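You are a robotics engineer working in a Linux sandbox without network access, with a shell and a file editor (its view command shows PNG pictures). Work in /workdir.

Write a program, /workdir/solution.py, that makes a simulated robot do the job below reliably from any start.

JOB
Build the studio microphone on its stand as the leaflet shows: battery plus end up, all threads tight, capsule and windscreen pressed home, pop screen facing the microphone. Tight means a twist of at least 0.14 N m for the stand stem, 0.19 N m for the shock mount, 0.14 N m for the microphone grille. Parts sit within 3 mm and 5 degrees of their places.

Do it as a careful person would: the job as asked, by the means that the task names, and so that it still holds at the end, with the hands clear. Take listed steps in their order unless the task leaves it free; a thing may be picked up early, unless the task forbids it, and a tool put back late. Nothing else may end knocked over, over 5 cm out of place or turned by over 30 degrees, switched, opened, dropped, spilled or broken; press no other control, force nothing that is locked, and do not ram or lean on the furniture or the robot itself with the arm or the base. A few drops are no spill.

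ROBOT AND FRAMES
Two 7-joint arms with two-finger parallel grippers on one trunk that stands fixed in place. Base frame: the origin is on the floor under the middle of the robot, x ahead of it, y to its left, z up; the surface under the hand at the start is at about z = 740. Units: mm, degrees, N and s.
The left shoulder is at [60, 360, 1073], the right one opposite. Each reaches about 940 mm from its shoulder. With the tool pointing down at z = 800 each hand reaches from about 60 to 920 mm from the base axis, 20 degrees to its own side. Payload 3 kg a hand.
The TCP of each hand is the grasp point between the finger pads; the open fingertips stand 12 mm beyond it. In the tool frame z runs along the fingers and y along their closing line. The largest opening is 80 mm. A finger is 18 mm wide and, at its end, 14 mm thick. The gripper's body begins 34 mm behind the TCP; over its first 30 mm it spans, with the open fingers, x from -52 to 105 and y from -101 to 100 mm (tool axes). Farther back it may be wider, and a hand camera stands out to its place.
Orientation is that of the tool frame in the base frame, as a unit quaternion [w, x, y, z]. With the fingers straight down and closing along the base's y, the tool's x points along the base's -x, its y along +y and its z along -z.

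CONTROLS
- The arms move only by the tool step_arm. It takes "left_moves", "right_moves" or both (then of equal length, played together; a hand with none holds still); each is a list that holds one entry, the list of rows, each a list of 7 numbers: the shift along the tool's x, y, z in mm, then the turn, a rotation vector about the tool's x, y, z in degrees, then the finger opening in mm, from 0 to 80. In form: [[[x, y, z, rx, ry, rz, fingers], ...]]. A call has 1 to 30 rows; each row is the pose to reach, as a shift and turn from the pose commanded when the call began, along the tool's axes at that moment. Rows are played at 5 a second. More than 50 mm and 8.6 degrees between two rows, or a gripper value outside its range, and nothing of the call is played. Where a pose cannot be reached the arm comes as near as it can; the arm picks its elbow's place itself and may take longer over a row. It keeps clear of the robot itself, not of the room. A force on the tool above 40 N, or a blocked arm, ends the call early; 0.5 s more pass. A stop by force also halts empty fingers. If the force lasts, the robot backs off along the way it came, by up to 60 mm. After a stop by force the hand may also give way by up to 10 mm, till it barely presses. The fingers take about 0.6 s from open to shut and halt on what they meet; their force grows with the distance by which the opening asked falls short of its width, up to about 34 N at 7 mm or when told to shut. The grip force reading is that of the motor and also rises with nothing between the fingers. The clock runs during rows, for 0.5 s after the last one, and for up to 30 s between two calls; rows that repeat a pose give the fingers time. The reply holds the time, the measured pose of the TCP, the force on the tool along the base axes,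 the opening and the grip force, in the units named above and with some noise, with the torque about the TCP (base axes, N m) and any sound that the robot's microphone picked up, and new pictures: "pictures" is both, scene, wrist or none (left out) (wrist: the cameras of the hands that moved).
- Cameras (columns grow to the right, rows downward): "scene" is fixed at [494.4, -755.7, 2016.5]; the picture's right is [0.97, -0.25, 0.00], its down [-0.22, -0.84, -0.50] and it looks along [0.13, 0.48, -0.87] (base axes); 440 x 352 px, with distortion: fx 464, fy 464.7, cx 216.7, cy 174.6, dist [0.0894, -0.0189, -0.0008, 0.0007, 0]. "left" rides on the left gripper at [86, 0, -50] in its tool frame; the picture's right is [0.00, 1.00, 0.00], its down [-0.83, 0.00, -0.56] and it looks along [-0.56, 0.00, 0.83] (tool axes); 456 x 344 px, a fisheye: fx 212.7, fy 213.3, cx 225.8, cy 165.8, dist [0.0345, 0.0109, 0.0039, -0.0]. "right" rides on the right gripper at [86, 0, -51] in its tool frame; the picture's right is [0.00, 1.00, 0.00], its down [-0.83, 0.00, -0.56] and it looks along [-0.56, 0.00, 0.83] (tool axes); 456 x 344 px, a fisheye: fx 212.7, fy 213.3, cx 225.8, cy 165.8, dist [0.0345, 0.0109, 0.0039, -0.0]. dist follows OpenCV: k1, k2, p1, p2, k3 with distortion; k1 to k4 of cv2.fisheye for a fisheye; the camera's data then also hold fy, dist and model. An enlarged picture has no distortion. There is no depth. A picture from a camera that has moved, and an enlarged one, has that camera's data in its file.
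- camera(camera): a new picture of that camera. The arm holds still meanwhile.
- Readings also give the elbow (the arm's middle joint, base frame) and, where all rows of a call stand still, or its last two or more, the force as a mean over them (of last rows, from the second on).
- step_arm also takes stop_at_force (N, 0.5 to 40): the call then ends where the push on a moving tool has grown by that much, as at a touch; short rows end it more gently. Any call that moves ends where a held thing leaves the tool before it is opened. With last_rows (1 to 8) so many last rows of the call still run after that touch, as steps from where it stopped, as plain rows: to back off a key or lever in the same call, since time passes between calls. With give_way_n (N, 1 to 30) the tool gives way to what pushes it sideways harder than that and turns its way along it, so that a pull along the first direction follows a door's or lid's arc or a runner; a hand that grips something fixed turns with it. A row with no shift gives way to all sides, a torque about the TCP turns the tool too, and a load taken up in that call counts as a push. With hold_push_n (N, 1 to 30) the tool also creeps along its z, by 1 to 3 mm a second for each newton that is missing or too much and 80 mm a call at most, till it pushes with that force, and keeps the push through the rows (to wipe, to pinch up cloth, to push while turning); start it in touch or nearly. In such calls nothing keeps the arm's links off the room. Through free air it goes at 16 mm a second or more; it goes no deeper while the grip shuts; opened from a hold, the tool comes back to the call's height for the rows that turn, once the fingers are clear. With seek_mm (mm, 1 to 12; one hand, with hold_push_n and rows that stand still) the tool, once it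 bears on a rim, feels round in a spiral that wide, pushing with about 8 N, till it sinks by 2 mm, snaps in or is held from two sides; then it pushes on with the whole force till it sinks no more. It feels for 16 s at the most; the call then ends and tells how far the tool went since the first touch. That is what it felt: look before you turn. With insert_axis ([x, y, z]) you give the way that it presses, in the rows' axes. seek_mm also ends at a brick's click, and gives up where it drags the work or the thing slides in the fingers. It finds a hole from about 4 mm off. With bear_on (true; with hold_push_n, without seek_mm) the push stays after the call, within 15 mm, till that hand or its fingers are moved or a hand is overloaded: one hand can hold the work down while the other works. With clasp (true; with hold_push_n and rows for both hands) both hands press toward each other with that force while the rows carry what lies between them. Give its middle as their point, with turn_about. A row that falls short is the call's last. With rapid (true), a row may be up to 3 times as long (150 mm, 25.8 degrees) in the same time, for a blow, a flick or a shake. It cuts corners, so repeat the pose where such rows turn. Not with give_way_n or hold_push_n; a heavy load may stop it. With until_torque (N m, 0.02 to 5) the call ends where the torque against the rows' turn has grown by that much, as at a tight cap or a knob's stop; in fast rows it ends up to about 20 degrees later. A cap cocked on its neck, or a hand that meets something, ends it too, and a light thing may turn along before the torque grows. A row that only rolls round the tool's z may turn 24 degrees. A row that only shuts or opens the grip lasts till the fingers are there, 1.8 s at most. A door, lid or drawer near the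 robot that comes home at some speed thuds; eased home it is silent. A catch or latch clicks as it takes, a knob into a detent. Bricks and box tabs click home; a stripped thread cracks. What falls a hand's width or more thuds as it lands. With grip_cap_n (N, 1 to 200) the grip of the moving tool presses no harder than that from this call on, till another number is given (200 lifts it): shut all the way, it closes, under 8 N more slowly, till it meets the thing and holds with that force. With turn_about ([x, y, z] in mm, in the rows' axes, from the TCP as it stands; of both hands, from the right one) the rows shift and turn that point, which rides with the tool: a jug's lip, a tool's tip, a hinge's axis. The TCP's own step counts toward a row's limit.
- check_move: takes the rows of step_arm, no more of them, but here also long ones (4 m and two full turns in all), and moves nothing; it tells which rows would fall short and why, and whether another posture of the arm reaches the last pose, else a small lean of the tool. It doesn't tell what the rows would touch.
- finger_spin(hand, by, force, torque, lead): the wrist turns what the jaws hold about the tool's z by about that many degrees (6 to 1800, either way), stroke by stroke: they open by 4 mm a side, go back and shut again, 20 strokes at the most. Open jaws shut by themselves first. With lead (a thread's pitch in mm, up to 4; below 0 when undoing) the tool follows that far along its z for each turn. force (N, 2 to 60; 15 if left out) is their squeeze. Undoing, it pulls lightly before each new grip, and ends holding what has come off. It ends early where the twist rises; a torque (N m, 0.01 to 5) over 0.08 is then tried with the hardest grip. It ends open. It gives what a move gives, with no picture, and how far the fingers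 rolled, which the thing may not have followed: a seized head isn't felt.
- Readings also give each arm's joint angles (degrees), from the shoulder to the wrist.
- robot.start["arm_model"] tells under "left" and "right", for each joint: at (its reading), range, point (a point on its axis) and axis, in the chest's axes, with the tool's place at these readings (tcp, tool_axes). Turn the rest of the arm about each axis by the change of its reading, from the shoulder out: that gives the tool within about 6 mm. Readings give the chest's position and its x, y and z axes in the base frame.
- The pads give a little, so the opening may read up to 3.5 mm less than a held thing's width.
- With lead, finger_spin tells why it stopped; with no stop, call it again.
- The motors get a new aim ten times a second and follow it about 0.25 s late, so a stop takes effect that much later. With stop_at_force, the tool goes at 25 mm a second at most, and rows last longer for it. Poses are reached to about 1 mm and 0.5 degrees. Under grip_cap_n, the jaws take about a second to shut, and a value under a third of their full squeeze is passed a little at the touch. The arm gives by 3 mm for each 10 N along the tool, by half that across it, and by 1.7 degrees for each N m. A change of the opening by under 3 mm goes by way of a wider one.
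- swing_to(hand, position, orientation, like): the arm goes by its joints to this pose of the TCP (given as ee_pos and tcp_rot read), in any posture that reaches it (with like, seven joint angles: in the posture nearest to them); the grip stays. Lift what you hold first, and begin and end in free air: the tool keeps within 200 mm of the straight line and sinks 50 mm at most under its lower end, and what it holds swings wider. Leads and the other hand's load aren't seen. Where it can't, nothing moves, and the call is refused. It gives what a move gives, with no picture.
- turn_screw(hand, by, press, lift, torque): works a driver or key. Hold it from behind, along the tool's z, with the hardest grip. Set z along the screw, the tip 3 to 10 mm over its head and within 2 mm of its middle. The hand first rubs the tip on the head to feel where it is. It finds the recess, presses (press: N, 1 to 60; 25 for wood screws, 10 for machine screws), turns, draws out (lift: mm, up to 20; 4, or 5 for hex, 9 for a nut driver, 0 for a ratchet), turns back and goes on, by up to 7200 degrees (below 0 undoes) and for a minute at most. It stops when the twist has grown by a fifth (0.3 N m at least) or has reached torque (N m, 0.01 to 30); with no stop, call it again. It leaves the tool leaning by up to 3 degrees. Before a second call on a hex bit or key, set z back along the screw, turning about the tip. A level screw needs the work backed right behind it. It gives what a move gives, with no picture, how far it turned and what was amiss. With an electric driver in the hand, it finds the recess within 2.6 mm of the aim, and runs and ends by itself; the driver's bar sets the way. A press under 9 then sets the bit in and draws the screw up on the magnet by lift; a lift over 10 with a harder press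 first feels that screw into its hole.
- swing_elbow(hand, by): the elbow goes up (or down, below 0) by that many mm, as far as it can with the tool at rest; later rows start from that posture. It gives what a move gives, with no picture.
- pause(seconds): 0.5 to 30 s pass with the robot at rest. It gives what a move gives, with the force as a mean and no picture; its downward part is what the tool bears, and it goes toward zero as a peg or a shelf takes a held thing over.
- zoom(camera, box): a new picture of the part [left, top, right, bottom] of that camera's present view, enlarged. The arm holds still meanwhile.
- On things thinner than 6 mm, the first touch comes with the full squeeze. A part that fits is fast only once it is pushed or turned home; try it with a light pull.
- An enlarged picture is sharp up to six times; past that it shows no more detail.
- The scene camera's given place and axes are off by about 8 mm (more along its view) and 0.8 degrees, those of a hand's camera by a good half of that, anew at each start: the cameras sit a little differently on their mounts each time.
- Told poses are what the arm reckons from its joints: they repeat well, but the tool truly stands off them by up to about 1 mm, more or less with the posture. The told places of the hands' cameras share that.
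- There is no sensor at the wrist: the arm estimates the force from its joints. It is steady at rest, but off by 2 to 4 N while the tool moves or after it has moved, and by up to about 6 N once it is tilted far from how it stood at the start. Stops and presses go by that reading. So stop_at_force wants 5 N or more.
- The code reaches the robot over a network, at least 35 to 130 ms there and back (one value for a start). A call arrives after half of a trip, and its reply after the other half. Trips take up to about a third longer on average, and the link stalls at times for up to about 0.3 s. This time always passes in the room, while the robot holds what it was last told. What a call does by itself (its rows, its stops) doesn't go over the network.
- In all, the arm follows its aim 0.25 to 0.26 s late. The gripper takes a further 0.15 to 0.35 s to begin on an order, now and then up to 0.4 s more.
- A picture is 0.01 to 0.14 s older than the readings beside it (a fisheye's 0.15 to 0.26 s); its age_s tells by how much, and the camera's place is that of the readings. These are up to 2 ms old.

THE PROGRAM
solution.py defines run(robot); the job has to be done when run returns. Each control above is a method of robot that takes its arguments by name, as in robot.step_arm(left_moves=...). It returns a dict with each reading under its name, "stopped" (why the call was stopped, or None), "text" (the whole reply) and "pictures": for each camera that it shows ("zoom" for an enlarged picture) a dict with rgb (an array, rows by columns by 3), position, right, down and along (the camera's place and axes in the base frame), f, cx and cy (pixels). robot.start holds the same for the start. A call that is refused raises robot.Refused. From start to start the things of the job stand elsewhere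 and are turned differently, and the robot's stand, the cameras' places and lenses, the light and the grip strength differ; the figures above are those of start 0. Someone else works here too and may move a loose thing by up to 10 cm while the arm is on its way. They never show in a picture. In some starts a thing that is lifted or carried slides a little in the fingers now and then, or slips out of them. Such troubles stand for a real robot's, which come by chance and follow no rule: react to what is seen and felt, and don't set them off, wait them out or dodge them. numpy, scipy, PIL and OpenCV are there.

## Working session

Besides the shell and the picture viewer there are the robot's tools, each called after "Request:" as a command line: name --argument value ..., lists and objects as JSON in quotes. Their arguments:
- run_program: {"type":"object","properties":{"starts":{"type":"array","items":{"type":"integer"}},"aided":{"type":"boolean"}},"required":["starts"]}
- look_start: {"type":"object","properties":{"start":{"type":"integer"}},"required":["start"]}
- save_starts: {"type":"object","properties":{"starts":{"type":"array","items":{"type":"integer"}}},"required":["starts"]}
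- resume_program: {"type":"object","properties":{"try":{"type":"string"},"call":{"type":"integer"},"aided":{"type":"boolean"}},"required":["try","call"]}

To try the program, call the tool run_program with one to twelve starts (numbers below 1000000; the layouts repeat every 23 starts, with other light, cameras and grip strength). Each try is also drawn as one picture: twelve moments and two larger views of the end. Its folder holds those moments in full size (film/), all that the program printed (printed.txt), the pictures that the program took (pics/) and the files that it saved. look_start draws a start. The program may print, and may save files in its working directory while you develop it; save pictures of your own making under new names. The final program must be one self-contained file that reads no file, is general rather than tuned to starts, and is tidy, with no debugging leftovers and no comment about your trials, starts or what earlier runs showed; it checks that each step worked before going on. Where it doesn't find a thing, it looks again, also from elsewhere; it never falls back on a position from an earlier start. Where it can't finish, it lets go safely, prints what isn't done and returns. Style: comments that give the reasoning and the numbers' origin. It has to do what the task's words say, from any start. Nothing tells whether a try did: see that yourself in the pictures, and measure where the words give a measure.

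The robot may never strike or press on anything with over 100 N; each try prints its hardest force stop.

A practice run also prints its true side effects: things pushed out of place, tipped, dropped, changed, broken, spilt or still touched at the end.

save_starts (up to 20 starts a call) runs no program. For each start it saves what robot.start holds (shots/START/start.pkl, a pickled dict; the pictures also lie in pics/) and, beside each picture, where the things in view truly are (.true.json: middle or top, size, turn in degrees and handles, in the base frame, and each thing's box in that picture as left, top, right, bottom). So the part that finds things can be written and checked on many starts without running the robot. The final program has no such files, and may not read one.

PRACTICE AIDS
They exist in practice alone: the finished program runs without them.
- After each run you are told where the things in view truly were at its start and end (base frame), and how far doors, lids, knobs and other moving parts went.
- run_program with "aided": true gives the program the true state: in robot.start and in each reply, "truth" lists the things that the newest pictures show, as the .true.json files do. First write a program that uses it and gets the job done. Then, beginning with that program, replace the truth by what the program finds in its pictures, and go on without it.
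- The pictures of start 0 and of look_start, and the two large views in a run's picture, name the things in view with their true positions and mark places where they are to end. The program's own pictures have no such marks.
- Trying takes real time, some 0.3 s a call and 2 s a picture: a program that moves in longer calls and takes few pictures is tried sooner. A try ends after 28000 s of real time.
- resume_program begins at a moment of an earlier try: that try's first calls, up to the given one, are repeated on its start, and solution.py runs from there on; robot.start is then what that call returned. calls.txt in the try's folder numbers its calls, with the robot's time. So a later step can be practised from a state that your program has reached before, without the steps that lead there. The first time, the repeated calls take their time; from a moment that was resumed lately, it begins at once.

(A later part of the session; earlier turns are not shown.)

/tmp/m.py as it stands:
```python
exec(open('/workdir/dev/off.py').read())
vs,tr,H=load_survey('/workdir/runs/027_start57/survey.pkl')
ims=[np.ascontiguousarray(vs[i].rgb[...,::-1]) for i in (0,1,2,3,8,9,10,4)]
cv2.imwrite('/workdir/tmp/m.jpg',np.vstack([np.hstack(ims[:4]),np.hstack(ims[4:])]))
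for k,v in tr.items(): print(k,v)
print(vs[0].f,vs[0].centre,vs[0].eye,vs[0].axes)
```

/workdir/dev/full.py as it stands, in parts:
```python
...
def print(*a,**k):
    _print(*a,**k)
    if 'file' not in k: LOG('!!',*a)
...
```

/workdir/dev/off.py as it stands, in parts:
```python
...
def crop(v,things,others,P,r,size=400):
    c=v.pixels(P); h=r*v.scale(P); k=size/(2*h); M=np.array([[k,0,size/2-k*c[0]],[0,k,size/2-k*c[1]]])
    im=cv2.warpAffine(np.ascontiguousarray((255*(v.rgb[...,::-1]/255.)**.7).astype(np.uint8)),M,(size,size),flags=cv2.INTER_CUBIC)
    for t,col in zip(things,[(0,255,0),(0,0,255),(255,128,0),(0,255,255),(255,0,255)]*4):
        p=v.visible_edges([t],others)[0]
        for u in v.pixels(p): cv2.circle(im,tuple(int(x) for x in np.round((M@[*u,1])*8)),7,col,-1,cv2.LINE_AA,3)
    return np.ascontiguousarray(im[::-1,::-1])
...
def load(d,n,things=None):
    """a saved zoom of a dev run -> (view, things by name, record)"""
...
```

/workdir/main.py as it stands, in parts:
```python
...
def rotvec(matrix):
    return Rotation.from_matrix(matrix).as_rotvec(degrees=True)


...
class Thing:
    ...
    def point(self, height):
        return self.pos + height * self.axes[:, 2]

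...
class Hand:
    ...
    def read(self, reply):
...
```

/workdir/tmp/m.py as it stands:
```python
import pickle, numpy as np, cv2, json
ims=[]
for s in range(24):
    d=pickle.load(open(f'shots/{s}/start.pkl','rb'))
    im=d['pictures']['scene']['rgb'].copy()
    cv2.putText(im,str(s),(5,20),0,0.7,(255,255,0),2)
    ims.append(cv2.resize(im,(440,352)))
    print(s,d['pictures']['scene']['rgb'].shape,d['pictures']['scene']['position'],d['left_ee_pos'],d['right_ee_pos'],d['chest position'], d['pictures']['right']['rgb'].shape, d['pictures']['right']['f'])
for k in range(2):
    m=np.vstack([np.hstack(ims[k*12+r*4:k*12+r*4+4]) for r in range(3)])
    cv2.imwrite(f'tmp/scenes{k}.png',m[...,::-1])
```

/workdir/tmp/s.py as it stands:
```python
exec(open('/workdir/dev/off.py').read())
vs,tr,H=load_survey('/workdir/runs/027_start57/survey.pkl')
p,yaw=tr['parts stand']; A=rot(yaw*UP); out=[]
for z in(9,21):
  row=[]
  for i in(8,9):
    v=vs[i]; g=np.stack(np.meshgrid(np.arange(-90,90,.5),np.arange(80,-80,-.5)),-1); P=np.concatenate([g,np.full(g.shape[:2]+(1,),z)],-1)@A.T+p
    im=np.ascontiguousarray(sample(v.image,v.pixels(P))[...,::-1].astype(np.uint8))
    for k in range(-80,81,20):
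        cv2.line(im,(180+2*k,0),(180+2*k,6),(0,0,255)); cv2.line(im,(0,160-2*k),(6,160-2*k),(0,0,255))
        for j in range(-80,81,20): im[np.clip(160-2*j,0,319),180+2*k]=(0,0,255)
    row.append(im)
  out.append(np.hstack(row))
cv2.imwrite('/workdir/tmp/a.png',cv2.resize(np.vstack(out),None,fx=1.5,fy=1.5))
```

```bash
cd /workdir; python3 dev/s.py runs/039_start{8,11,18}; grep -h -A3 "square_up" runs/039_start{6,8,10,12,14,18,19}/log.txt | grep square_up | wc -l; grep -h "# slid" runs/039_*/log.txt | sort | uniq -c | sort -rn | head -20
```

```text
===== runs/039_start8 669 calls
             p0.95 SETDOWN
 stem        @63 l8 t0 p0.85 a0.88/0.88 a0.79/0.87 <82 stopped in row 8 (left hand): the force on the tool changed by as much> L+5.2 L+4.6 T(0.35 0.31 0.26) L+0.5
 shock mount @126 l18 t0 p0.75 a0.83/0.77 a0.8/0.76 L+4.7 L+4.8 T(0.55 0.61) L+0.8
 body        @192 l7 t0 p0.93 a0.95/0.8 a0.95/0.79 L-0.5
 name cube   @216 l41 t0 p0.99 a0.97/0.94 a0.97/0.92 L+0.4
 battery     @240 r30 t0 p0.95 a0.78/0.94 a0.85/0.92 shines True true [735.0, -1.0, 898.0] z873.0 yaw -152.0 tilt 0 L+0.0
 ring        @267 l17 t0 p0.77 a0.86/0.91 a0.83/0.93 L+0.2
 capsule     @294 l12 t0 p0.22 
      !! setback: the capsule is not where it was
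      p0.81 SETDOWN <342 stopped in row 23 (right hand): the force on the tool changed by as mu> l89 t-33 p0.81 a0.82/0.87 a0.78/0.93 L-0.4
 grille      @378 l14 t0 p0.98 a0.9/0.96 a0.89/0.93 L+2.9 L+2.5 T(0.23 0.30 0.47) L-0.5
 windscreen  @450 r10 t0 p0.91 a0.76/0.9 a0.84/0.88 L+0.6
 post        @477 r64 t18 p0.86 a0.76/0.88 a0.7/0.87 <497 stopped in row 9 (right hand): the force on the tool changed by as muc> a0.74/0.85 <502 stopped in row 13 (right hand): the force on the tool changed by as mu> a0.7/0.86 <507 stopped in row 16 (right hand): the force on the tool changed by as mu> a0.65/0.83 ABSENT 
      !! setback: the post is not to be seen
      ABSENT p0.94 SETDOWN <567 stopped in row 22 (right hand): the force on the tool changed by as mu> r100 t-47 p0.93 a0.77/0.89 a0.74/0.88 L-0.5
 pop screen  @602 r34 t0 p0.76 a0.77/0.94 a0.77/0.94 L+0.2 L+0.0 L+0.0 L+0.0 L+0.1
===== runs/039_start11 471 calls
             p0.8 SETDOWN <61 heard: thud> <62 heard: thud>
 stem        @63 l8 t0 p0.92 a0.83/0.84 a0.78/0.83 L+5.3 L+5.1 T(-0.01 0.16 0.35 0.46) L+0.7
 shock mount @127 l11 t0 p0.82 a0.8/0.76 a0.79/0.7 L+4.6 L+4.3 T(0.61 0.56) L+1.1
 body        @188 r46 t34 p0.82 a0.92/0.83 a0.98/0.82 L-1.4
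 name cube   @215 l53 t0 p1. a0.99/0.91 a0.99/0.94 L+0.2
 battery     @240 l32 t10 p0.96 a0.82/0.91 a0.88/0.91 shines True true [790.0, 50.0, 898.0] z873.0 yaw -157.0 tilt 0 L+0.0
 ring        @268 l33 t0 p0.86 a0.85/0.89 a0.86/0.89 L+0.3
 capsule     @293 l24 t10 
      !! setback: the grille is not where it was
      l24 t10 p0.87 a0.76/0.92 a0.74/0.92 L+0.3
 grille      @360 ABSENT 
      !! setback: the grille is not to be seen
      
      !! setback: no hand can take the grille where it is
      
      !! setback: no hand can take the grille where it is
      
      !! setback: no hand can take the grille where it is
      
      !! setback: no hand can take the grille where it is
      
      !! setback: no hand can take the grille where it is
      
      !! not done: grille, windscreen, post, pop screen
     
===== runs/039_start18 720 calls
            
 stem        @48 l11 t0 p0.9 a0.83/0.77 a0.76/0.78 <68 stopped in row 8 (left hand): the force on the tool changed by as much> L+5.6 L+5.0 T(0.23 0.23 0.33 0.43) L+0.8
 shock mount @123 l18 t0 p0.76 a0.76/0.68 a0.78/0.67 L+5.1 L+4.9 T(0.27 0.24 0.34 0.48) L+1.3
 body        @190 r21 t10 p0.86 <200 stopped in row 10 (right hand): the force on the tool changed by as mu> 
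      !! setback: the body has slid down in the fingers
      r22 t10 p0.83 a0.9/0.79 a0.97/0.77 L-0.9
 name cube   @254 l49 t0 p0.99 a0.97/0.88 a0.97/0.89 L+0.1
 battery     @280 l19 t0 p0.93 a0.8/0.91 a0.84/0.9 shines True true [740.0, 1.0, 898.0] z873.0 yaw -156.0 tilt 0 L+0.0
 ring        @308 l17 t0 p0.83 a0.84/0.88 a0.84/0.89 L-0.0
 capsule     @333 r15 t0 p0.82 a0.65/0.92 a0.66/0.88 L+0.6
 grille      @360 l12 t0 p0.95 a0.82/0.91 a0.82/0.92 L+2.3 L+1.7 T(0.15 0.28 0.29 0.43) L-0.6
 windscreen  @438 l11 t0 p0.83 a0.77/0.9 a0.75/0.84 L+1.4
 post        @465 r65 t18 p0.83 a0.6/0.8 a0.61/0.78 <486 stopped in row 10 (right hand): the force on the tool changed by as mu> a0.61/0.77 <491 stopped in row 14 (right hand): the force on the tool changed by as mu> a0.57/0.83 ABSENT 
      !! setback: the post is not to be seen
      ABSENT p0.88 
      !! setback: the post slipped out of the fingers
      ABSENT r106 t-7 p0.88 
      !! setback: the post has slid down in the fingers
      ABSENT r112 t-15 p0.75 a0.61/0.86 a0.66/0.79 L-0.4
 pop screen  @655 r41 t0 p0.84 a0.74/0.88 a0.78/0.9 L-0.2 L+0.2 L+0.2 L+0.1 L+0.1
14
     90    # slid 0.0
      1    # slide fit_096 [0.58] ('pop screen', array([-0.07, -0.08,  0.63,  0.  ,  0.  ,  0.  ])) shift [0. 0. 0.]
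      1    # slide fit_095 [0.56] ('pop screen', array([-0.02, -0.07, -0.09,  0.  ,  0.  ,  0.  ])) shift [0. 0. 0.]
      1    # slide fit_094 [0.86] ('pop screen', array([-0.22, -0.47,  1.12,  0.  , -0.  ,  0.  ])) shift [ 0.  0. -0.]
      1    # slide fit_093 [0.83] ('pop screen', array([ 0.07, -0.53,  0.27,  0.  ,  0.  ,  0.  ])) shift [-0.  0. -0.]
      1    # slide fit_090 [0.65] ('post', array([-0.66, -0.98, -0.5 ,  0.  , -0.  ,  0.  ])) shift [0. 0. 0.]
      1    # slide fit_089 [0.68] ('post', array([-0.54, -1.08, -0.07,  0.  , -0.  ,  0.  ])) shift [0. 0. 0.]
      1    # slide fit_088 [0.42] ('post', array([  0.17,  -0.04, -29.2 ,  -0.  ,  -0.  ,   0.  ])) shift [0. 0. 0.]
      1    # slide fit_087 [0.71] ('post', array([-2.23, -0.05, -0.12, -0.  , -0.  ,  0.  ])) shift [0. 0. 0.]
      1    # slide fit_086 [0.65] ('post', array([-0.46, -0.97,  0.46,  0.  ,  0.  ,  0.  ])) shift [ 0.  0. -0.]
      1    # slide fit_085 [0.65] ('post', array([-0.39, -1.03,  0.32,  0.  ,  0.  ,  0.  ])) shift [ 0.  0. -0.]
      1    # slide fit_083 [0.48] ('post', array([  0.02,   0.01, -23.55,  -0.  ,   0.  ,  -0.  ])) shift [ 0. -0. -0.]
      1    # slide fit_082 [0.31] ('post', array([-0.08,  0.15,  0.36,  0.  , -0.  ,  0.  ])) shift [ 0. -0. -0.]
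      1    # slide fit_077 [0.46] ('pop screen', array([ 0.04,  0.07, -1.35,  0.  ,  0.  , -0.  ])) shift [-0. -0. -0.]
      1    # slide fit_076 [0.45] ('pop screen', array([0.03, 0.06, 0.01, 0.  , 0.  , 0.  ])) shift [-0. -0. -0.]
      1    # slide fit_075 [0.9] ('post', array([-0.19, -0.18,  0.91,  0.  ,  0.  ,  0.  ])) shift [ 0.  0. -0.]
      1    # slide fit_074 [0.87] ('post', array([ 0.08, -0.13,  0.05,  0.  ,  0.  ,  0.  ])) shift [-0.  0. -0.]
      1    # slide fit_074 [0.28] ('pop screen', array([-0.16,  0.83,  0.96, -0.  , -0.  , -0.  ])) shift [-0. -0.  0.]
      1    # slide fit_073 [0.44] ('pop screen', array([ 0.18,  1.4 , -0.01, -0.  , -0.  , -0.  ])) shift [-0. -0.  0.]
      1    # slide fit_072 [0.51] ('pop screen', array([-0.17,  0.14,  0.07, -0.  , -0.  , -0.  ])) shift [ 0. -0. -0.]
```

```bash
cd /workdir; cat dev/r.py; python3 dev/r.py runs/039_start11 grille | head -120
```

```text
"""r.py dir [part..] : recovery summary"""
import sys,re
L=open(sys.argv[1]+'/log.txt').read().split('\n'); cur=''; S=[]; n=''
for l in L:
    m=re.match(r'>> CK add (.*) (\d+)',l)
    if m: cur=m[1]
    if l[:1].isdigit(): n=l.split()[0]
    if len(sys.argv)>2 and not any(a in cur for a in sys.argv[2:]): continue
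    if l.startswith('   # search'): m=re.match(r'   # search (.*?) (\d) (\d+) (\S+) (\[.*?\]|None)',l); S.append('%s%s:%s'%('C' if m[2]=='8' else '',m[3],m[4])); continue
    if l.startswith(('>> DROP ','   # inspect','!!','   # shines','>> CK','>> pick','>> put_aside')) or (l[:1].isdigit() and 'stopped' in l and 'torque grew' not in l and 'changed by as much' not in l):
        if S: print('     ',*S); S=[]
        print(n,re.sub(r' cpu .*|\.\d+','',re.sub(r' +',' ',l) if not l.startswith('   # shines') else l.replace('.',',')) [:190])
360 >> CK add grille 360
364 !! setback: the grille is not to be seen
      C0:0.62 C90:0.49 C180:0.57 0:0.37 90:0.51 180:0.35 75:0.43 105:0.46 60:0.42 120:0.42 15:0.34 30:0.40 45:0.45 135:0.40 150:0.37 165:0.37
392  # inspect grille True spot [965 284 765] middle [970 283 761] lean 90 yaw -267 fit_053 true [453, -88, 21] z-8 yaw 127 tilt 90
392 !! setback: no hand can take the grille where it is
414 !! setback: no hand can take the grille where it is
434 !! setback: no hand can take the grille where it is
452 !! setback: no hand can take the grille where it is
471 !! setback: no hand can take the grille where it is
471 !! not done: grille, windscreen, post, pop screen
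```

```bash
cd /workdir; awk '/>> pick/{c++} c>=1' runs/039_start11/log.txt | head -32 | cut -c1-260
```

```text
>> pick grille left cost 67 pick [890.19  81.63 779.94 -35.    34.  ] place [ 555.  -138.8  780.     0.    34. ] lift 0 tcp [-5.  0. 40.] op 56 cpu 77 04:23:02
48 step_ l 125.3 [402.4, 540.7, 1081.3] F [-0.2, 0.5, -0.2] T -0.05 w 56.1 [-10, -30, -17, 146, -9, 64, -20]
49 step_ l 130.8 [867.1, 97.2, 852.9] F [-1.2, 0.1, -1.4] T 0.13 w 56.1 [12, 60, 8, 69, 13, 19, -32]
50 zoom l
   # check_unmoved body [0.89] [ 919.56 -127.11  739.48] -0.0
   # check_unmoved grille [0.93] [896.25  79.95 739.58] -0.0
51 step_ l 132.2 [867.1, 98.5, 822.1] F [-1.2, 1.5, -1.9] T 0.02 w 56.1 [12, 64, 9, 67, 13, 18, -32]
52 zoom l
   # pick fit_003 [0.8] ('grille', array([ 2.35,  2.3 , -0.28, -0.  ,  0.  , -0.  ])) shift [-0. -0.  0.]
53 step_ l 133.4 [874.5, 96.7, 812.7] F [-2.1, 0.6, -1.2] T 0.07 w 56.1 [12, 67, 9, 62, 12, 19, -32]
54 step_ l 135.7 [892.2, 83.6, 779.9] F [-0.5, -1.7, 0.4] T 0.18 w 56.1 [15, 80, 7, 44, 11, 25, -30]
55 step_ l 137.4 [892.2, 83.6, 779.9] F [-0.3, -1.7, 0.6] T 0.16 w 40.9 [15, 80, 7, 44, 11, 25, -30]
56 step_ l 138.7 [893.4, 85.0, 809.0] F [-0.7, -1.0, -0.6] T 0.19 w 40.9 [14, 75, 7, 48, 11, 25, -30]
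>> slide left cpu 77 04:23:52
57 zoom l
   # slide fit_004 [0.78] ('grille', array([ 0.69,  0.02,  1.17, -0.  ,  0.  , -0.  ])) shift [-0. -0. -0.]
   # slide fit_005 [0.79] ('grille', array([ 0.72,  0.  ,  1.19, -0.  ,  0.  , -0.  ])) shift [-0. -0. -0.]
   # slid 0.0
>> set_down left   cpu 78 04:23:53
58 step_ l 143.2 [553.9, -137.7, 809.4] F [0.9, -0.1, -0.9] T 0.0 w 40.9 [91, 58, -45, 105, 25, 13, 44]
59 step_ l 144.1 [554.5, -138.6, 810.2] F [1.6, 0.8, -1.7] T -0.1 w 40.9 [91, 58, -45, 105, 25, 13, 44]
60 step_ l 149.3 [555.6, -138.9, 777.2] F [0.7, 1.4, 0.1] T -0.1 w 40.9 [89, 62, -43, 103, 26, 11, 45]
61 step_ l 150.2 [555.7, -138.9, 777.2] F [0.6, 1.2, 0.3] T -0.09 w 55.8 [89, 62, -43, 103, 26, 11, 45] heard: thud
62 step_ l 151.7 [527.5, -139.7, 818.6] F [-0.1, -2.0, -2.6] T 0.13 w 55.8 [96, 56, -47, 109, 25, 13, 46] heard: thud
63 pause l 152.8 [527.7, -139.6, 818.6] F [-0.5, -2.0, -2.8] T 0.12 w 55.8 [96, 56, -47, 109, 25, 13, 46]
>> CK add stem 63
>> fit stem left cost 8 pick [620.34 211.69 770.06 -15.    -0.  ] place [787.11  49.34 795.   -40.26   0.  ] lift 0 tcp [ 0.  0. 30.] op 36 cpu 78 04:24:19
>> pick stem left cost 8 pick [620.34 211.69 770.06 -15.    -0.  ] place [787.11  49.34 795.   -40.26   0.  ] lift 0 tcp [ 0.  0. 30.] op 36 cpu 78 04:24:19
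64 step_ l 154.2 [527.7, -139.7, 818.6] F [-0.7, -2.1, -2.3] T 0.12 w 35.6 [96, 56, -47, 109, 25, 13, 46]
65 step_ l 158.0 [618.7, 212.8, 820.7] F [-0.9, -0.7, -0.7] T 0.04 w 35.6 [42, 31, -26, 120, 24, 34, -16]
66 step_ l 158.9 [620.5, 211.1, 819.9] F [-1.2, 0.5, -1.5] T 0.07 w 35.6 [42, 32, -26, 120, 24, 34, -17]
67 zoom l
```

```bash
cd /workdir; awk '/CK add post/{c++} c>=1' runs/039_start8/log.txt | head -75 | cut -c1-250
```

```text
>> CK add post 477
>> fit post right cost 64 pick [ 808.05 -314.01  868.3     9.24   18.  ] place [736.44 -75.79 876.    92.33  18.  ] lift 0 tcp [  0.   0. 120.] op 24 cpu 178 04:48:01
>> pick post right cost 64 pick [ 808.05 -314.01  868.3     9.24   18.  ] place [736.44 -75.79 876.    92.33  18.  ] lift 0 tcp [  0.   0. 120.] op 24 cpu 178 04:48:01
478 step_ l 942.4 [398.3, 538.8, 1081.9] F [-1.5, -0.2, 0.3] T 0.14 w 49.0 [-7, -32, -19, 146, -11, 64, -18]
479 step_ r 946.2 [733.3, -1.7, 1026.3] F [1.5, -0.4, 0.0] T 0.06 w 24.0 [23, 46, 10, 57, -8, 78, -6]
480 step_ r 950.0 [793.4, -316.5, 915.2] F [0.0, -1.1, 0.1] T 0.16 w 24.0 [1, 35, 3, 98, 2, 30, -8]
481 zoom r
   # pick fit_073 [0.86] ('post', array([ 0.19,  0.05,  0.08, -0.  ,  0.  ,  0.22])) shift [-0. -0. -0.]
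482 step_ r 951.1 [795.8, -315.4, 906.0] F [-0.4, -0.5, 0.6] T 0.09 w 24.0 [1, 36, 2, 97, 1, 29, -7]
483 step_ r 953.4 [808.4, -314.0, 868.8] F [-0.4, 0.0, 0.6] T 0.08 w 24.0 [1, 42, 2, 93, 1, 27, -7]
484 step_ r 954.6 [808.4, -314.1, 868.8] F [-1.3, 0.3, 0.1] T 0.05 w 9.3 [1, 42, 2, 93, 1, 27, -7]
485 step_ r 955.9 [808.0, -314.5, 897.9] F [0.2, 1.4, 0.0] T -0.08 w 9.3 [1, 39, 3, 93, 1, 30, -8]
>> slide right cpu 179 04:48:18
486 zoom r
   # slide fit_074 [0.87] ('post', array([ 0.08, -0.13,  0.05,  0.  ,  0.  ,  0.  ])) shift [-0.  0. -0.]
   # slide fit_075 [0.9] ('post', array([-0.19, -0.18,  0.91,  0.  ,  0.  ,  0.  ])) shift [ 0.  0. -0.]
   # slid 0.0
487 step_ r 959.8 [736.4, -75.4, 952.6] F [-0.9, -2.0, -0.6] T -0.01 w 9.3 [-4, 41, 31, 85, -4, 53, -71]
488 zoom r
   # check_unmoved base [0.89] [734.25 -24.41 740.11] -87.7
489 step_ r 961.1 [736.8, -75.4, 920.2] F [-0.2, -0.3, -2.3] T 0.0 w 9.3 [-4, 44, 30, 85, -4, 50, -72]
490 step_ l 965.3 [551.8, 142.9, 1005.8] F [-0.9, -1.5, 0.0] T 0.33 w 49.0 [24, -1, -1, 134, 8, 38, -33]
>> look_at_stack    cpu 179 04:48:38
491 zoom r
492 zoom l
   # align fit_076 [0.76 0.88] ('post', array([-0.22,  0.02,  0.15,  0.1 ,  0.13,  0.  ])) ('base', array([-0.05, -0.3 , -0.38, -0.  ,  0.  ,  0.09])) shift [-1.77 -1.29  1.08]
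   # off [ 0.2  -1.31 19.72] lean 0.4 skew 0.1 held_at [0.54 0.63 0.08] true [737.0, -74.0, 871.0] z801.0 yaw 3.0 tilt 0
493 step_ r 967.9 [736.7, -75.0, 904.7] F [-0.5, -1.0, -0.6] T 0.11 w 9.3 [-4, 45, 30, 86, -4, 48, -72]
>> look_at_stack    cpu 181 04:48:45
494 zoom r
495 zoom l
   # align fit_077 [0.7  0.87] ('post', array([-0.14,  0.04,  0.  , -0.14, -0.16, -0.  ])) ('base', array([ 0.08,  0.12, -0.37, -0.  ,  0.  , -0.01])) shift [-1.79 -0.66  0.75]
   # off [-0.15 -0.14 -1.69] lean 0.3 skew 0.2 held_at [ 2.26 -0.27  5.65] true [736.0, -73.0, 855.0] z785.0 yaw 3.0 tilt 0
496 step_ r 970.0 [737.2, -75.9, 907.7] F [0.4, -0.1, -0.4] T 0.06 w 9.3 [-4, 45, 30, 86, -4, 48, -72]
497 step_ r 972.4 [737.3, -76.2, 899.4] F [-0.8, -0.7, 1.6] T 0.0 w 9.3 [-4, 46, 30, 86, -4, 48, -72] stopped in row 9 (right hand): the force on the tool changed by as much as was asked; the commanded pose now lies on the row's line, as far along as
498 step_ r 973.8 [737.1, -75.4, 909.5] F [0.6, -0.2, -1.3] T -0.14 w 9.3 [-4, 45, 30, 85, -4, 49, -72]
>> look_at_stack    cpu 182 04:48:58
499 zoom r
500 zoom l
   # align fit_078 [0.74 0.85] ('post', array([ 0.4 , -0.07, -0.  ,  0.02,  0.29, -0.  ])) ('base', array([ 0.19, -0.2 ,  0.3 , -0.  ,  0.  ,  0.01])) shift [-1.62 -1.29  0.68]
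   # off [-0.03 -0.57 -2.05] lean 0.3 skew -0.3 held_at [ 2.42 -0.05  4.31] true [736.0, -73.0, 860.0] z790.0 yaw 2.0 tilt 1
501 step_ r 975.9 [736.2, -75.1, 914.0] F [-0.2, -1.1, -1.1] T -0.01 w 9.3 [-4, 44, 31, 86, -4, 49, -72]
502 step_ r 978.9 [736.7, -75.7, 899.6] F [-0.1, -1.3, 0.1] T 0.03 w 9.3 [-4, 46, 30, 86, -4, 48, -73] stopped in row 13 (right hand): the force on the tool changed by as much as was asked; the commanded pose now lies on the row's line, as far along 
503 step_ r 980.5 [736.5, -75.5, 915.2] F [-2.2, -0.1, -1.3] T -0.13 w 9.3 [-5, 44, 31, 86, -4, 49, -72]
>> look_at_stack    cpu 183 04:49:14
504 zoom r
505 zoom l
   # align fit_079 [0.7  0.86] ('post', array([ 0.2 , -0.13,  0.  , -0.14,  0.05,  0.  ])) ('base', array([ 0.06, -0.09,  0.2 , -0.  ,  0.  ,  0.  ])) shift [-1.95 -0.53  1.36]
   # off [-0.08  0.22 -2.63] lean 0.3 skew -0.3 held_at [ 2.14 -0.47  5.69] true [736.0, -73.0, 865.0] z795.0 yaw 2.0 tilt 1
506 step_ r 982.5 [736.1, -74.4, 919.2] F [-0.9, -0.6, -0.9] T -0.13 w 9.3 [-4, 44, 31, 86, -4, 50, -72]
507 step_ r 986.3 [736.2, -74.7, 899.6] F [0.3, 0.2, -0.6] T 0.16 w 9.3 [-4, 46, 30, 86, -4, 48, -73] stopped in row 16 (right hand): the force on the tool changed by as much as was asked; the commanded pose now lies on the row's line, as far along a
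508 step_ r 988.0 [735.8, -75.3, 921.8] F [0.3, 0.7, -1.6] T -0.14 w 9.3 [-4, 44, 31, 86, -4, 50, -72]
>> look_at_stack    cpu 184 04:49:32
509 zoom r
510 zoom l
   # align fit_080 [0.65 0.83] ('post', array([ 0.16, -0.09,  0.  , -0.07,  0.28, -0.  ])) ('base', array([ 0.04, -0.05,  0.03, -0.  ,  0.  , -0.  ])) shift [-1.71 -1.03  0.87]
   # off [-0.06 -0.83 -2.44] lean 0.4 skew 0.4 held_at [ 2.32 -0.26  5.95] true [735.0, -73.0, 872.0] z802.0 yaw 3.0 tilt 1
511 step_ r 990.1 [736.1, -74.5, 925.6] F [0.6, -0.1, -1.5] T -0.15 w 9.3 [-5, 43, 31, 86, -3, 50, -72]
512 step_ r 994.0 [736.5, -74.6, 899.6] F [-1.7, -1.9, 7.6] T -0.03 w 9.3 [-4, 46, 30, 86, -4, 48, -73]
513 step_ r 995.4 [736.4, -74.7, 899.7] F [1.0, -1.2, 1.0] T -0.03 w 24.3 [-4, 46, 30, 86, -4, 48, -73]
514 step_ r 996.9 [736.9, -90.3, 942.7] F [1.3, 0.5, -1.4] T -0.16 w 24.3 [-7, 41, 32, 87, -2, 52, -73]
515 step_ r 997.9 [737.0, -91.8, 946.4] F [0.2, -0.5, -0.7] T -0.07 w 24.3 [-7, 41, 32, 87, -2, 52, -74]
>> find_on_mate  post cpu 185 04:49:50
>> look_at_stack    cpu 185 04:49:50
516 zoom r
517 zoom l
   # find_on_mate post [0.3] [737.15 -75.42 756.79] -87.1
   # find_on_mate post [0.33] [737.15 -75.46 761.09] -86.8
   # find_on_mate post [0.3] [737.1  -75.47 766.88] -86.6
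   # find_on_mate post [0.26] [737.01 -75.47 771.61] -86.3
   # find_on_mate post [0.26] [737.1  -75.45 776.81] -86.5
   # find_on_mate post [0.3] [737.08 -75.5  779.91] -86.2
   # on mate fit_081 False true [744.0, -171.0, 745.0] z740.0 yaw 52.0 tilt 90 base [734.72 -25.55 740.19] true [736.0, -25.0, 760.0] z740.0 yaw -88.0 tilt 0
!! setback: the post is not to be seen
>> withdraw cpu 187 04:49:54
```

```bash
cd /workdir; cat dev/m.py; python3 dev/m.py runs/039_start8 1 1 76 77 80; awk '/CK add post/{c++} c>=1' runs/039_start18/log.txt | head -62 | grep -v "^[0-9]* zoom\|look_at_st" | cut -c1-220
```

```text
"""m.py dir scale cols n... : montage of fit pictures"""
import sys,cv2,numpy as np
d,sc,cols=sys.argv[1],float(sys.argv[2]),int(sys.argv[3]); t=[]
for n in sys.argv[4:]:
    im=cv2.imread('%s/fit_%03d.jpg'%(d,int(n)))
    for k in range(im.shape[1]//456): x=im[:,k*456:(k+1)*456].copy(); cv2.putText(x,n,(3,60),0,.8,(0,255,255),2); t.append(cv2.resize(x,None,fx=sc,fy=sc,interpolation=cv2.INTER_AREA))
while len(t)%cols: t.append(t[0]*0)
cv2.imwrite('/workdir/tmp/m.jpg',np.vstack([np.hstack(t[i:i+cols]) for i in range(0,len(t),cols)]),[1,88])
>> CK add post 465
>> fit post right cost 65 pick [ 711.74 -295.36  868.48  -11.2    18.  ] place [740.51 -73.95 876.    90.23  18.  ] lift 0 tcp [  0.   0. 120.] op 24 cpu 177 04:46:54
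>> pick post right cost 65 pick [ 711.74 -295.36  868.48  -11.2    18.  ] place [740.51 -73.95 876.    90.23  18.  ] lift 0 tcp [  0.   0. 120.] op 24 cpu 177 04:46:54
466 step_ l 870.0 [400.9, 540.6, 1081.2] F [-0.7, -0.1, -0.8] T 0.16 w 71.4 [-9, -30, -17, 146, -10, 64, -20]
467 step_ r 871.2 [558.7, -213.5, 1098.7] F [-0.5, -1.8, -0.5] T 0.19 w 23.8 [25, -16, -11, 138, 22, 36, -52]
468 step_ r 874.2 [697.1, -293.9, 916.2] F [0.8, -2.8, -1.3] T -0.01 w 23.8 [20, 22, -13, 120, -3, 22, 22]
469 step_ r 875.2 [696.5, -292.1, 916.1] F [0.1, -1.7, -2.4] T -0.07 w 23.8 [20, 22, -13, 120, -3, 22, 22]
   # pick fit_068 [0.83] ('post', array([ 1.19, -1.13, -0.06, -0.  ,  0.  , -0.05])) shift [-0.  0.  0.]
471 step_ r 876.4 [700.5, -294.2, 907.2] F [0.3, -1.4, -1.2] T -0.01 w 23.8 [19, 23, -12, 119, -2, 21, 21]
472 step_ r 879.0 [712.8, -296.1, 867.7] F [0.5, -2.3, -0.3] T 0.07 w 23.8 [18, 30, -12, 116, -1, 18, 21]
473 step_ r 880.2 [712.8, -296.3, 867.8] F [0.9, -1.5, -1.1] T 0.02 w 9.4 [17, 30, -12, 116, -1, 17, 20]
474 step_ r 881.7 [713.0, -296.1, 898.7] F [0.2, -3.1, -2.1] T 0.01 w 9.4 [18, 26, -12, 117, -2, 21, 21]
>> slide right cpu 177 04:47:11
   # slide fit_069 [0.86] ('post', array([-0.19, -0.69,  0.46,  0.  , -0.  ,  0.  ])) shift [ 0.  0. -0.]
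   # slide fit_070 [0.83] ('post', array([-0.13, -0.7 ,  0.89,  0.  , -0.  ,  0.  ])) shift [ 0.  0. -0.]
   # slid 0.0
476 step_ r 886.0 [740.3, -74.8, 954.6] F [0.7, -1.3, -0.4] T -0.03 w 9.4 [-2, 40, 28, 84, -1, 52, -71]
   # check_unmoved base [0.65] [737.17 -24.71 740.21] -89.8
478 step_ r 887.3 [740.1, -73.5, 919.1] F [0.5, -1.9, -0.5] T 0.09 w 9.4 [-1, 43, 27, 85, -1, 50, -71]
479 step_ l 891.5 [558.4, 145.6, 1010.1] F [1.0, -0.7, -0.5] T 0.0 w 71.4 [21, -1, 1, 132, 9, 39, -34]
   # align fit_071 [0.6 0.8] ('post', array([-0.28, -0.06,  0.54, -0.17,  0.09,  0.  ])) ('base', array([-0.14,  0.18,  0.49, -0.  ,  0.  ,  0.08])) shift [-4.09 -0.68  0.87]
   # off [ 2.16 -1.11 19.28] lean 0.1 skew 0.1 held_at [ 0.53 -0.03  0.1 ] true [740.0, -73.0, 871.0] z801.0 yaw 0.0 tilt 0
482 step_ r 894.0 [737.6, -73.2, 904.4] F [-0.7, -0.4, -0.4] T -0.02 w 9.4 [-1, 44, 27, 86, -2, 48, -72]
   # align fit_072 [0.61 0.78] ('post', array([-0.33,  0.06,  0.  , -0.09, -0.07,  0.  ])) ('base', array([ 0.03, -0.33,  0.11, -0.  ,  0.  ,  0.05])) shift [-3.49 -0.79  0.66]
   # off [-0.47  0.18 -2.44] lean 0.2 skew 0.1 held_at [ 1.41 -0.18  6.5 ] true [738.0, -72.0, 855.0] z785.0 yaw 0.0 tilt 0
485 step_ r 896.1 [737.5, -73.0, 908.3] F [0.6, -0.1, -1.3] T -0.05 w 9.4 [-1, 44, 27, 86, -2, 47, -72]
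486 step_ r 898.8 [738.3, -73.2, 898.2] F [0.6, -1.3, 0.0] T 0.04 w 9.4 [-1, 45, 27, 86, -2, 47, -72] stopped in row 10 (right hand): the force on the tool changed by as much as was asked; the commanded pose now lies on 
487 step_ r 900.1 [737.3, -73.7, 911.5] F [0.0, -1.1, -0.7] T -0.01 w 9.4 [-2, 44, 27, 86, -1, 48, -72]
   # align fit_073 [0.61 0.77] ('post', array([-0.12, -0.06,  0.  , -0.17, -0.1 ,  0.  ])) ('base', array([ 0.08,  0.44, -0.12, -0.  , -0.  , -0.  ])) shift [-3.06 -1.25  0.16]
   # off [-0.41 -1.02 -3.18] lean 0.5 skew 0.0 held_at [ 3.84 -0.5   7.11] true [737.0, -72.0, 863.0] z792.0 yaw 0.0 tilt 1
490 step_ r 902.2 [737.4, -73.6, 915.6] F [-0.1, -1.5, -1.3] T 0.03 w 9.4 [-2, 43, 27, 86, -1, 48, -72]
491 step_ r 905.6 [737.7, -73.2, 898.9] F [0.1, -1.5, 0.7] T 0.0 w 9.4 [-1, 45, 27, 86, -1, 47, -72] stopped in row 14 (right hand): the force on the tool changed by as much as was asked; the commanded pose now lies on t
492 step_ r 907.1 [737.6, -73.0, 918.3] F [-0.5, -1.4, -0.8] T -0.09 w 9.4 [-2, 43, 27, 86, -1, 48, -72]
   # align fit_074 [0.57 0.83] ('post', array([ 0.02,  0.24, -0.  ,  0.34, -0.71, -0.  ])) ('base', array([ 0.1 ,  0.  ,  0.13, -0.  ,  0.  , -0.01])) shift [-2.88 -2.9   0.24]
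   # off [-0.28  0.19 -3.77] lean 0.4 skew 0.1 held_at [3.51 1.1  6.48] true [737.0, -72.0, 869.0] z799.0 yaw 1.0 tilt 0
495 step_ r 909.1 [737.8, -74.4, 924.1] F [0.5, -0.4, -1.7] T -0.01 w 9.4 [-2, 42, 28, 86, 0, 49, -72]
496 step_ r 913.1 [738.6, -74.2, 898.9] F [-0.7, -2.5, 10.2] T 0.15 w 9.4 [-2, 45, 27, 86, -1, 47, -72]
497 step_ r 914.6 [738.5, -74.2, 898.9] F [0.3, -0.9, 0.1] T 0.08 w 24.5 [-2, 45, 27, 86, -1, 47, -72]
498 step_ r 916.2 [738.5, -90.4, 940.2] F [-0.2, -0.5, -0.4] T -0.14 w 24.5 [-4, 41, 28, 86, 0, 51, -73]
499 step_ r 917.2 [738.3, -91.2, 946.0] F [0.2, -0.6, -1.0] T -0.12 w 24.5 [-4, 40, 28, 87, 0, 50, -73]
>> find_on_mate  post cpu 182 04:48:29
   # find_on_mate post [0.22] [737.55 -73.4  755.1 ] -91.0
   # find_on_mate post [0.25] [737.91 -73.25 761.48] -92.7
   # find_on_mate post [0.19] [737.62 -73.33 766.84] -91.6
```

View /workdir/tmp/m.jpg

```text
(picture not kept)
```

```bash
cd /workdir; python3 dev/m.py runs/039_start8 1 3 73 74 75; cp tmp/m.jpg tmp/m1.jpg; python3 dev/m.py runs/039_start18 1 3 69 71; python3 -c "
import cv2,numpy as np
cv2.imwrite('/workdir/tmp/m.jpg',np.vstack([cv2.imread('/workdir/tmp/m1.jpg'),cv2.imread('/workdir/tmp/m.jpg')]))"; grep -h "# mounts" runs/039_start{8,18}/log.txt | uniq; cat dev/off.py; python3 - <<'E'
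import json
T=json.load(open('/workdir/tmp/truth.json'))
print(type(T), list(T)[:3])
k=list(T)[0]; print(str(T[k])[:600])
E
```

```text
   # mounts [-4.7  -1.05 -1.57  0.09 -0.22  0.06] [-1.1  -1.63  3.79 -0.41  0.06  0.14]
   # mounts [-3.42 -5.15 -4.55 -0.09  0.21  0.29] [ 4.36  0.36  0.87  0.52  0.6  -0.05]
"""offline helpers"""
import pickle,glob,json,time,sys
exec(open('/workdir/main.py').read())
np.set_printoptions(precision=2,suppress=True,linewidth=200)
TRUE={'stand stem':'stem','shock mount':'shock mount','microphone body':'body','name cube':'name cube','green battery':'battery','orange channel ring':'ring','microphone capsule':'capsule','microphone grille':'grille','red windscreen':'windscreen','square post':'post','pop screen':'pop screen','microphone stand base':'base','microphone parts stand':'parts stand'}
class FH:
    def __init__(s,side,mount): s.side,s.mount=side,mount
def load_views(d):
    H={k:FH(k,d.get('mount',{}).get(k,np.zeros(6))) for k in ('left','right')}; vs=[]
    for side,pic,gs in d['views']:
        v=View(pic,H[side],[])
        for p,a in gs:
            g=Thing('gripper',gripper_shapes(80)); g.put(p,a); v.grippers.append(g)
        vs.append(v)
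    return vs,H
def crop(v,things,others,P,r,size=400):
    c=v.pixels(P); h=r*v.scale(P); k=size/(2*h); M=np.array([[k,0,size/2-k*c[0]],[0,k,size/2-k*c[1]]])
    im=cv2.warpAffine(np.ascontiguousarray((255*(v.rgb[...,::-1]/255.)**.7).astype(np.uint8)),M,(size,size),flags=cv2.INTER_CUBIC)
    for t,col in zip(things,[(0,255,0),(0,0,255),(255,128,0),(0,255,255),(255,0,255)]*4):
        p=v.visible_edges([t],others)[0]
        for u in v.pixels(p): cv2.circle(im,tuple(int(x) for x in np.round((M@[*u,1])*8)),7,col,-1,cv2.LINE_AA,3)
    return np.ascontiguousarray(im[::-1,::-1])
class OH: pass
def load(d,n,things=None):
    """a saved zoom of a dev run -> (view, things by name, record)"""
    q=pickle.load(open('%s/v/%04d.pkl'%(d,n),'rb')); base,stand,leaf,parts=things or make_kit(); O=[base,stand,leaf,*parts]
    for t,(p,a) in zip(O,q['T']): t.pos,t.axes=p,a
    H=q['H'][q['side']=='right']; h=OH(); h.mount,h.table_tint,h.side=H['mount'],H['table_tint'],q['side']; gs=[]
    for x in q['H']: g=Thing('gripper',gripper_shapes(round(x['width']))); g.put(x['pos'],x['axes']); gs.append(g)
    if q['side']=='right': gs.reverse()
    return View(dict(q['pic'],rgb=cv2.imdecode(q['png'],1)),h,gs),{t.name:t for t in O},q
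<class 'dict'> ['0', '1', '2']
{'microphone body': {'name': 'microphone body', 'centre': [726.0, -404.0, 797.0], 'size': [30.0, 30.0, 115.0], 'yaw': 158.0, 'tilt': 0, 'foot_top_z': [740.0, 855.0], 'box': [241, 199, 264, 258]}, 'name cube': {'name': 'name cube', 'centre': [825.0, 64.0, 755.0], 'size': [50.0, 50.0, 30.0], 'yaw': 27.0, 'tilt': 0, 'foot_top_z': [740.0, 770.0], 'box': [397, 212, 421, 238]}, 'green battery': {'name': 'green battery', 'centre': [581.0, -192.0, 765.0], 'size': [14.0, 14.0, 50.0], 'yaw': -91.0, 'tilt': 0, 'foot_top_z': [740.0, 790.0], 'box': [365, 138, 386, 159]}, 'orange channel ring': {'name': 'or
```

View /workdir/tmp/m.jpg

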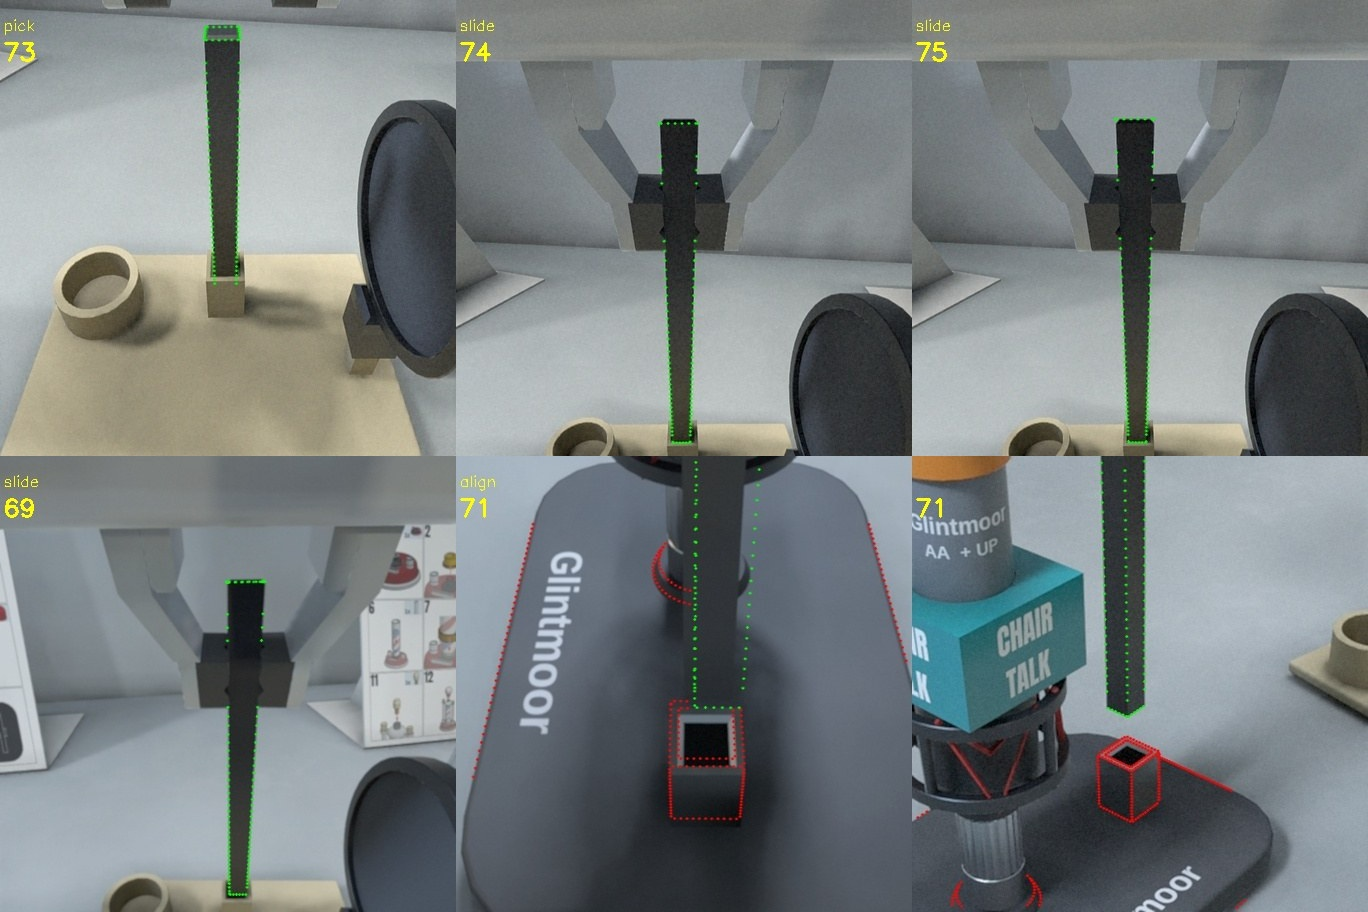

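```bash
cd /workdir; cat > tmp/t8.py <<'E'
exec(open('/workdir/dev/off.py').read())
import re
ims=[]
for d,ns in (('039_start8',(486,491)),('039_start18',(475,480)),):
  for n in ns:
    v,N,q=load('/workdir/runs/'+d,n); p=N['post']; O=list(N.values()); H=q['H'][1]
    print(d,n,(p.pos-H['pos'])@H['axes'],H['held_at'],v.f,v.centre,(v.told_eye-H['pos'])@H['axes'],rotvec(H['axes'].T@v.told_axes))
    ims.append(crop(v,[p],O,p.point(35),50,450))
cv2.imwrite('tmp/m.jpg',np.vstack([np.hstack(ims[:2]),np.hstack(ims[2:])]))
E
python3 tmp/t8.py
```

```text
039_start8 486 [ 37.33  -0.   114.48] [ 37.33  -0.   114.48] 280.5 [228.3 107.1] [ 88.36  -0.22 -50.43] [-26.71 -26.78  87.02]
039_start8 491 [ 37.33   0.   114.48] [ 37.33  -0.   114.48] 758.2 [225.1 457.8] [ 86.95   2.01 -50.18] [-26.86 -26.71  87.01]
039_start18 475 [ 36.73   0.   113.58] [ 36.73   0.   113.58] 280.4 [227.6 107.1] [ 88.13  -1.04 -50.28] [-26.87 -26.81  87.19]
039_start18 480 [ 36.73   0.   113.58] [ 36.73   0.   113.58] 753.1 [231.1 456.2] [ 87.06   2.37 -50.36] [-26.79 -27.01  87.07]
```

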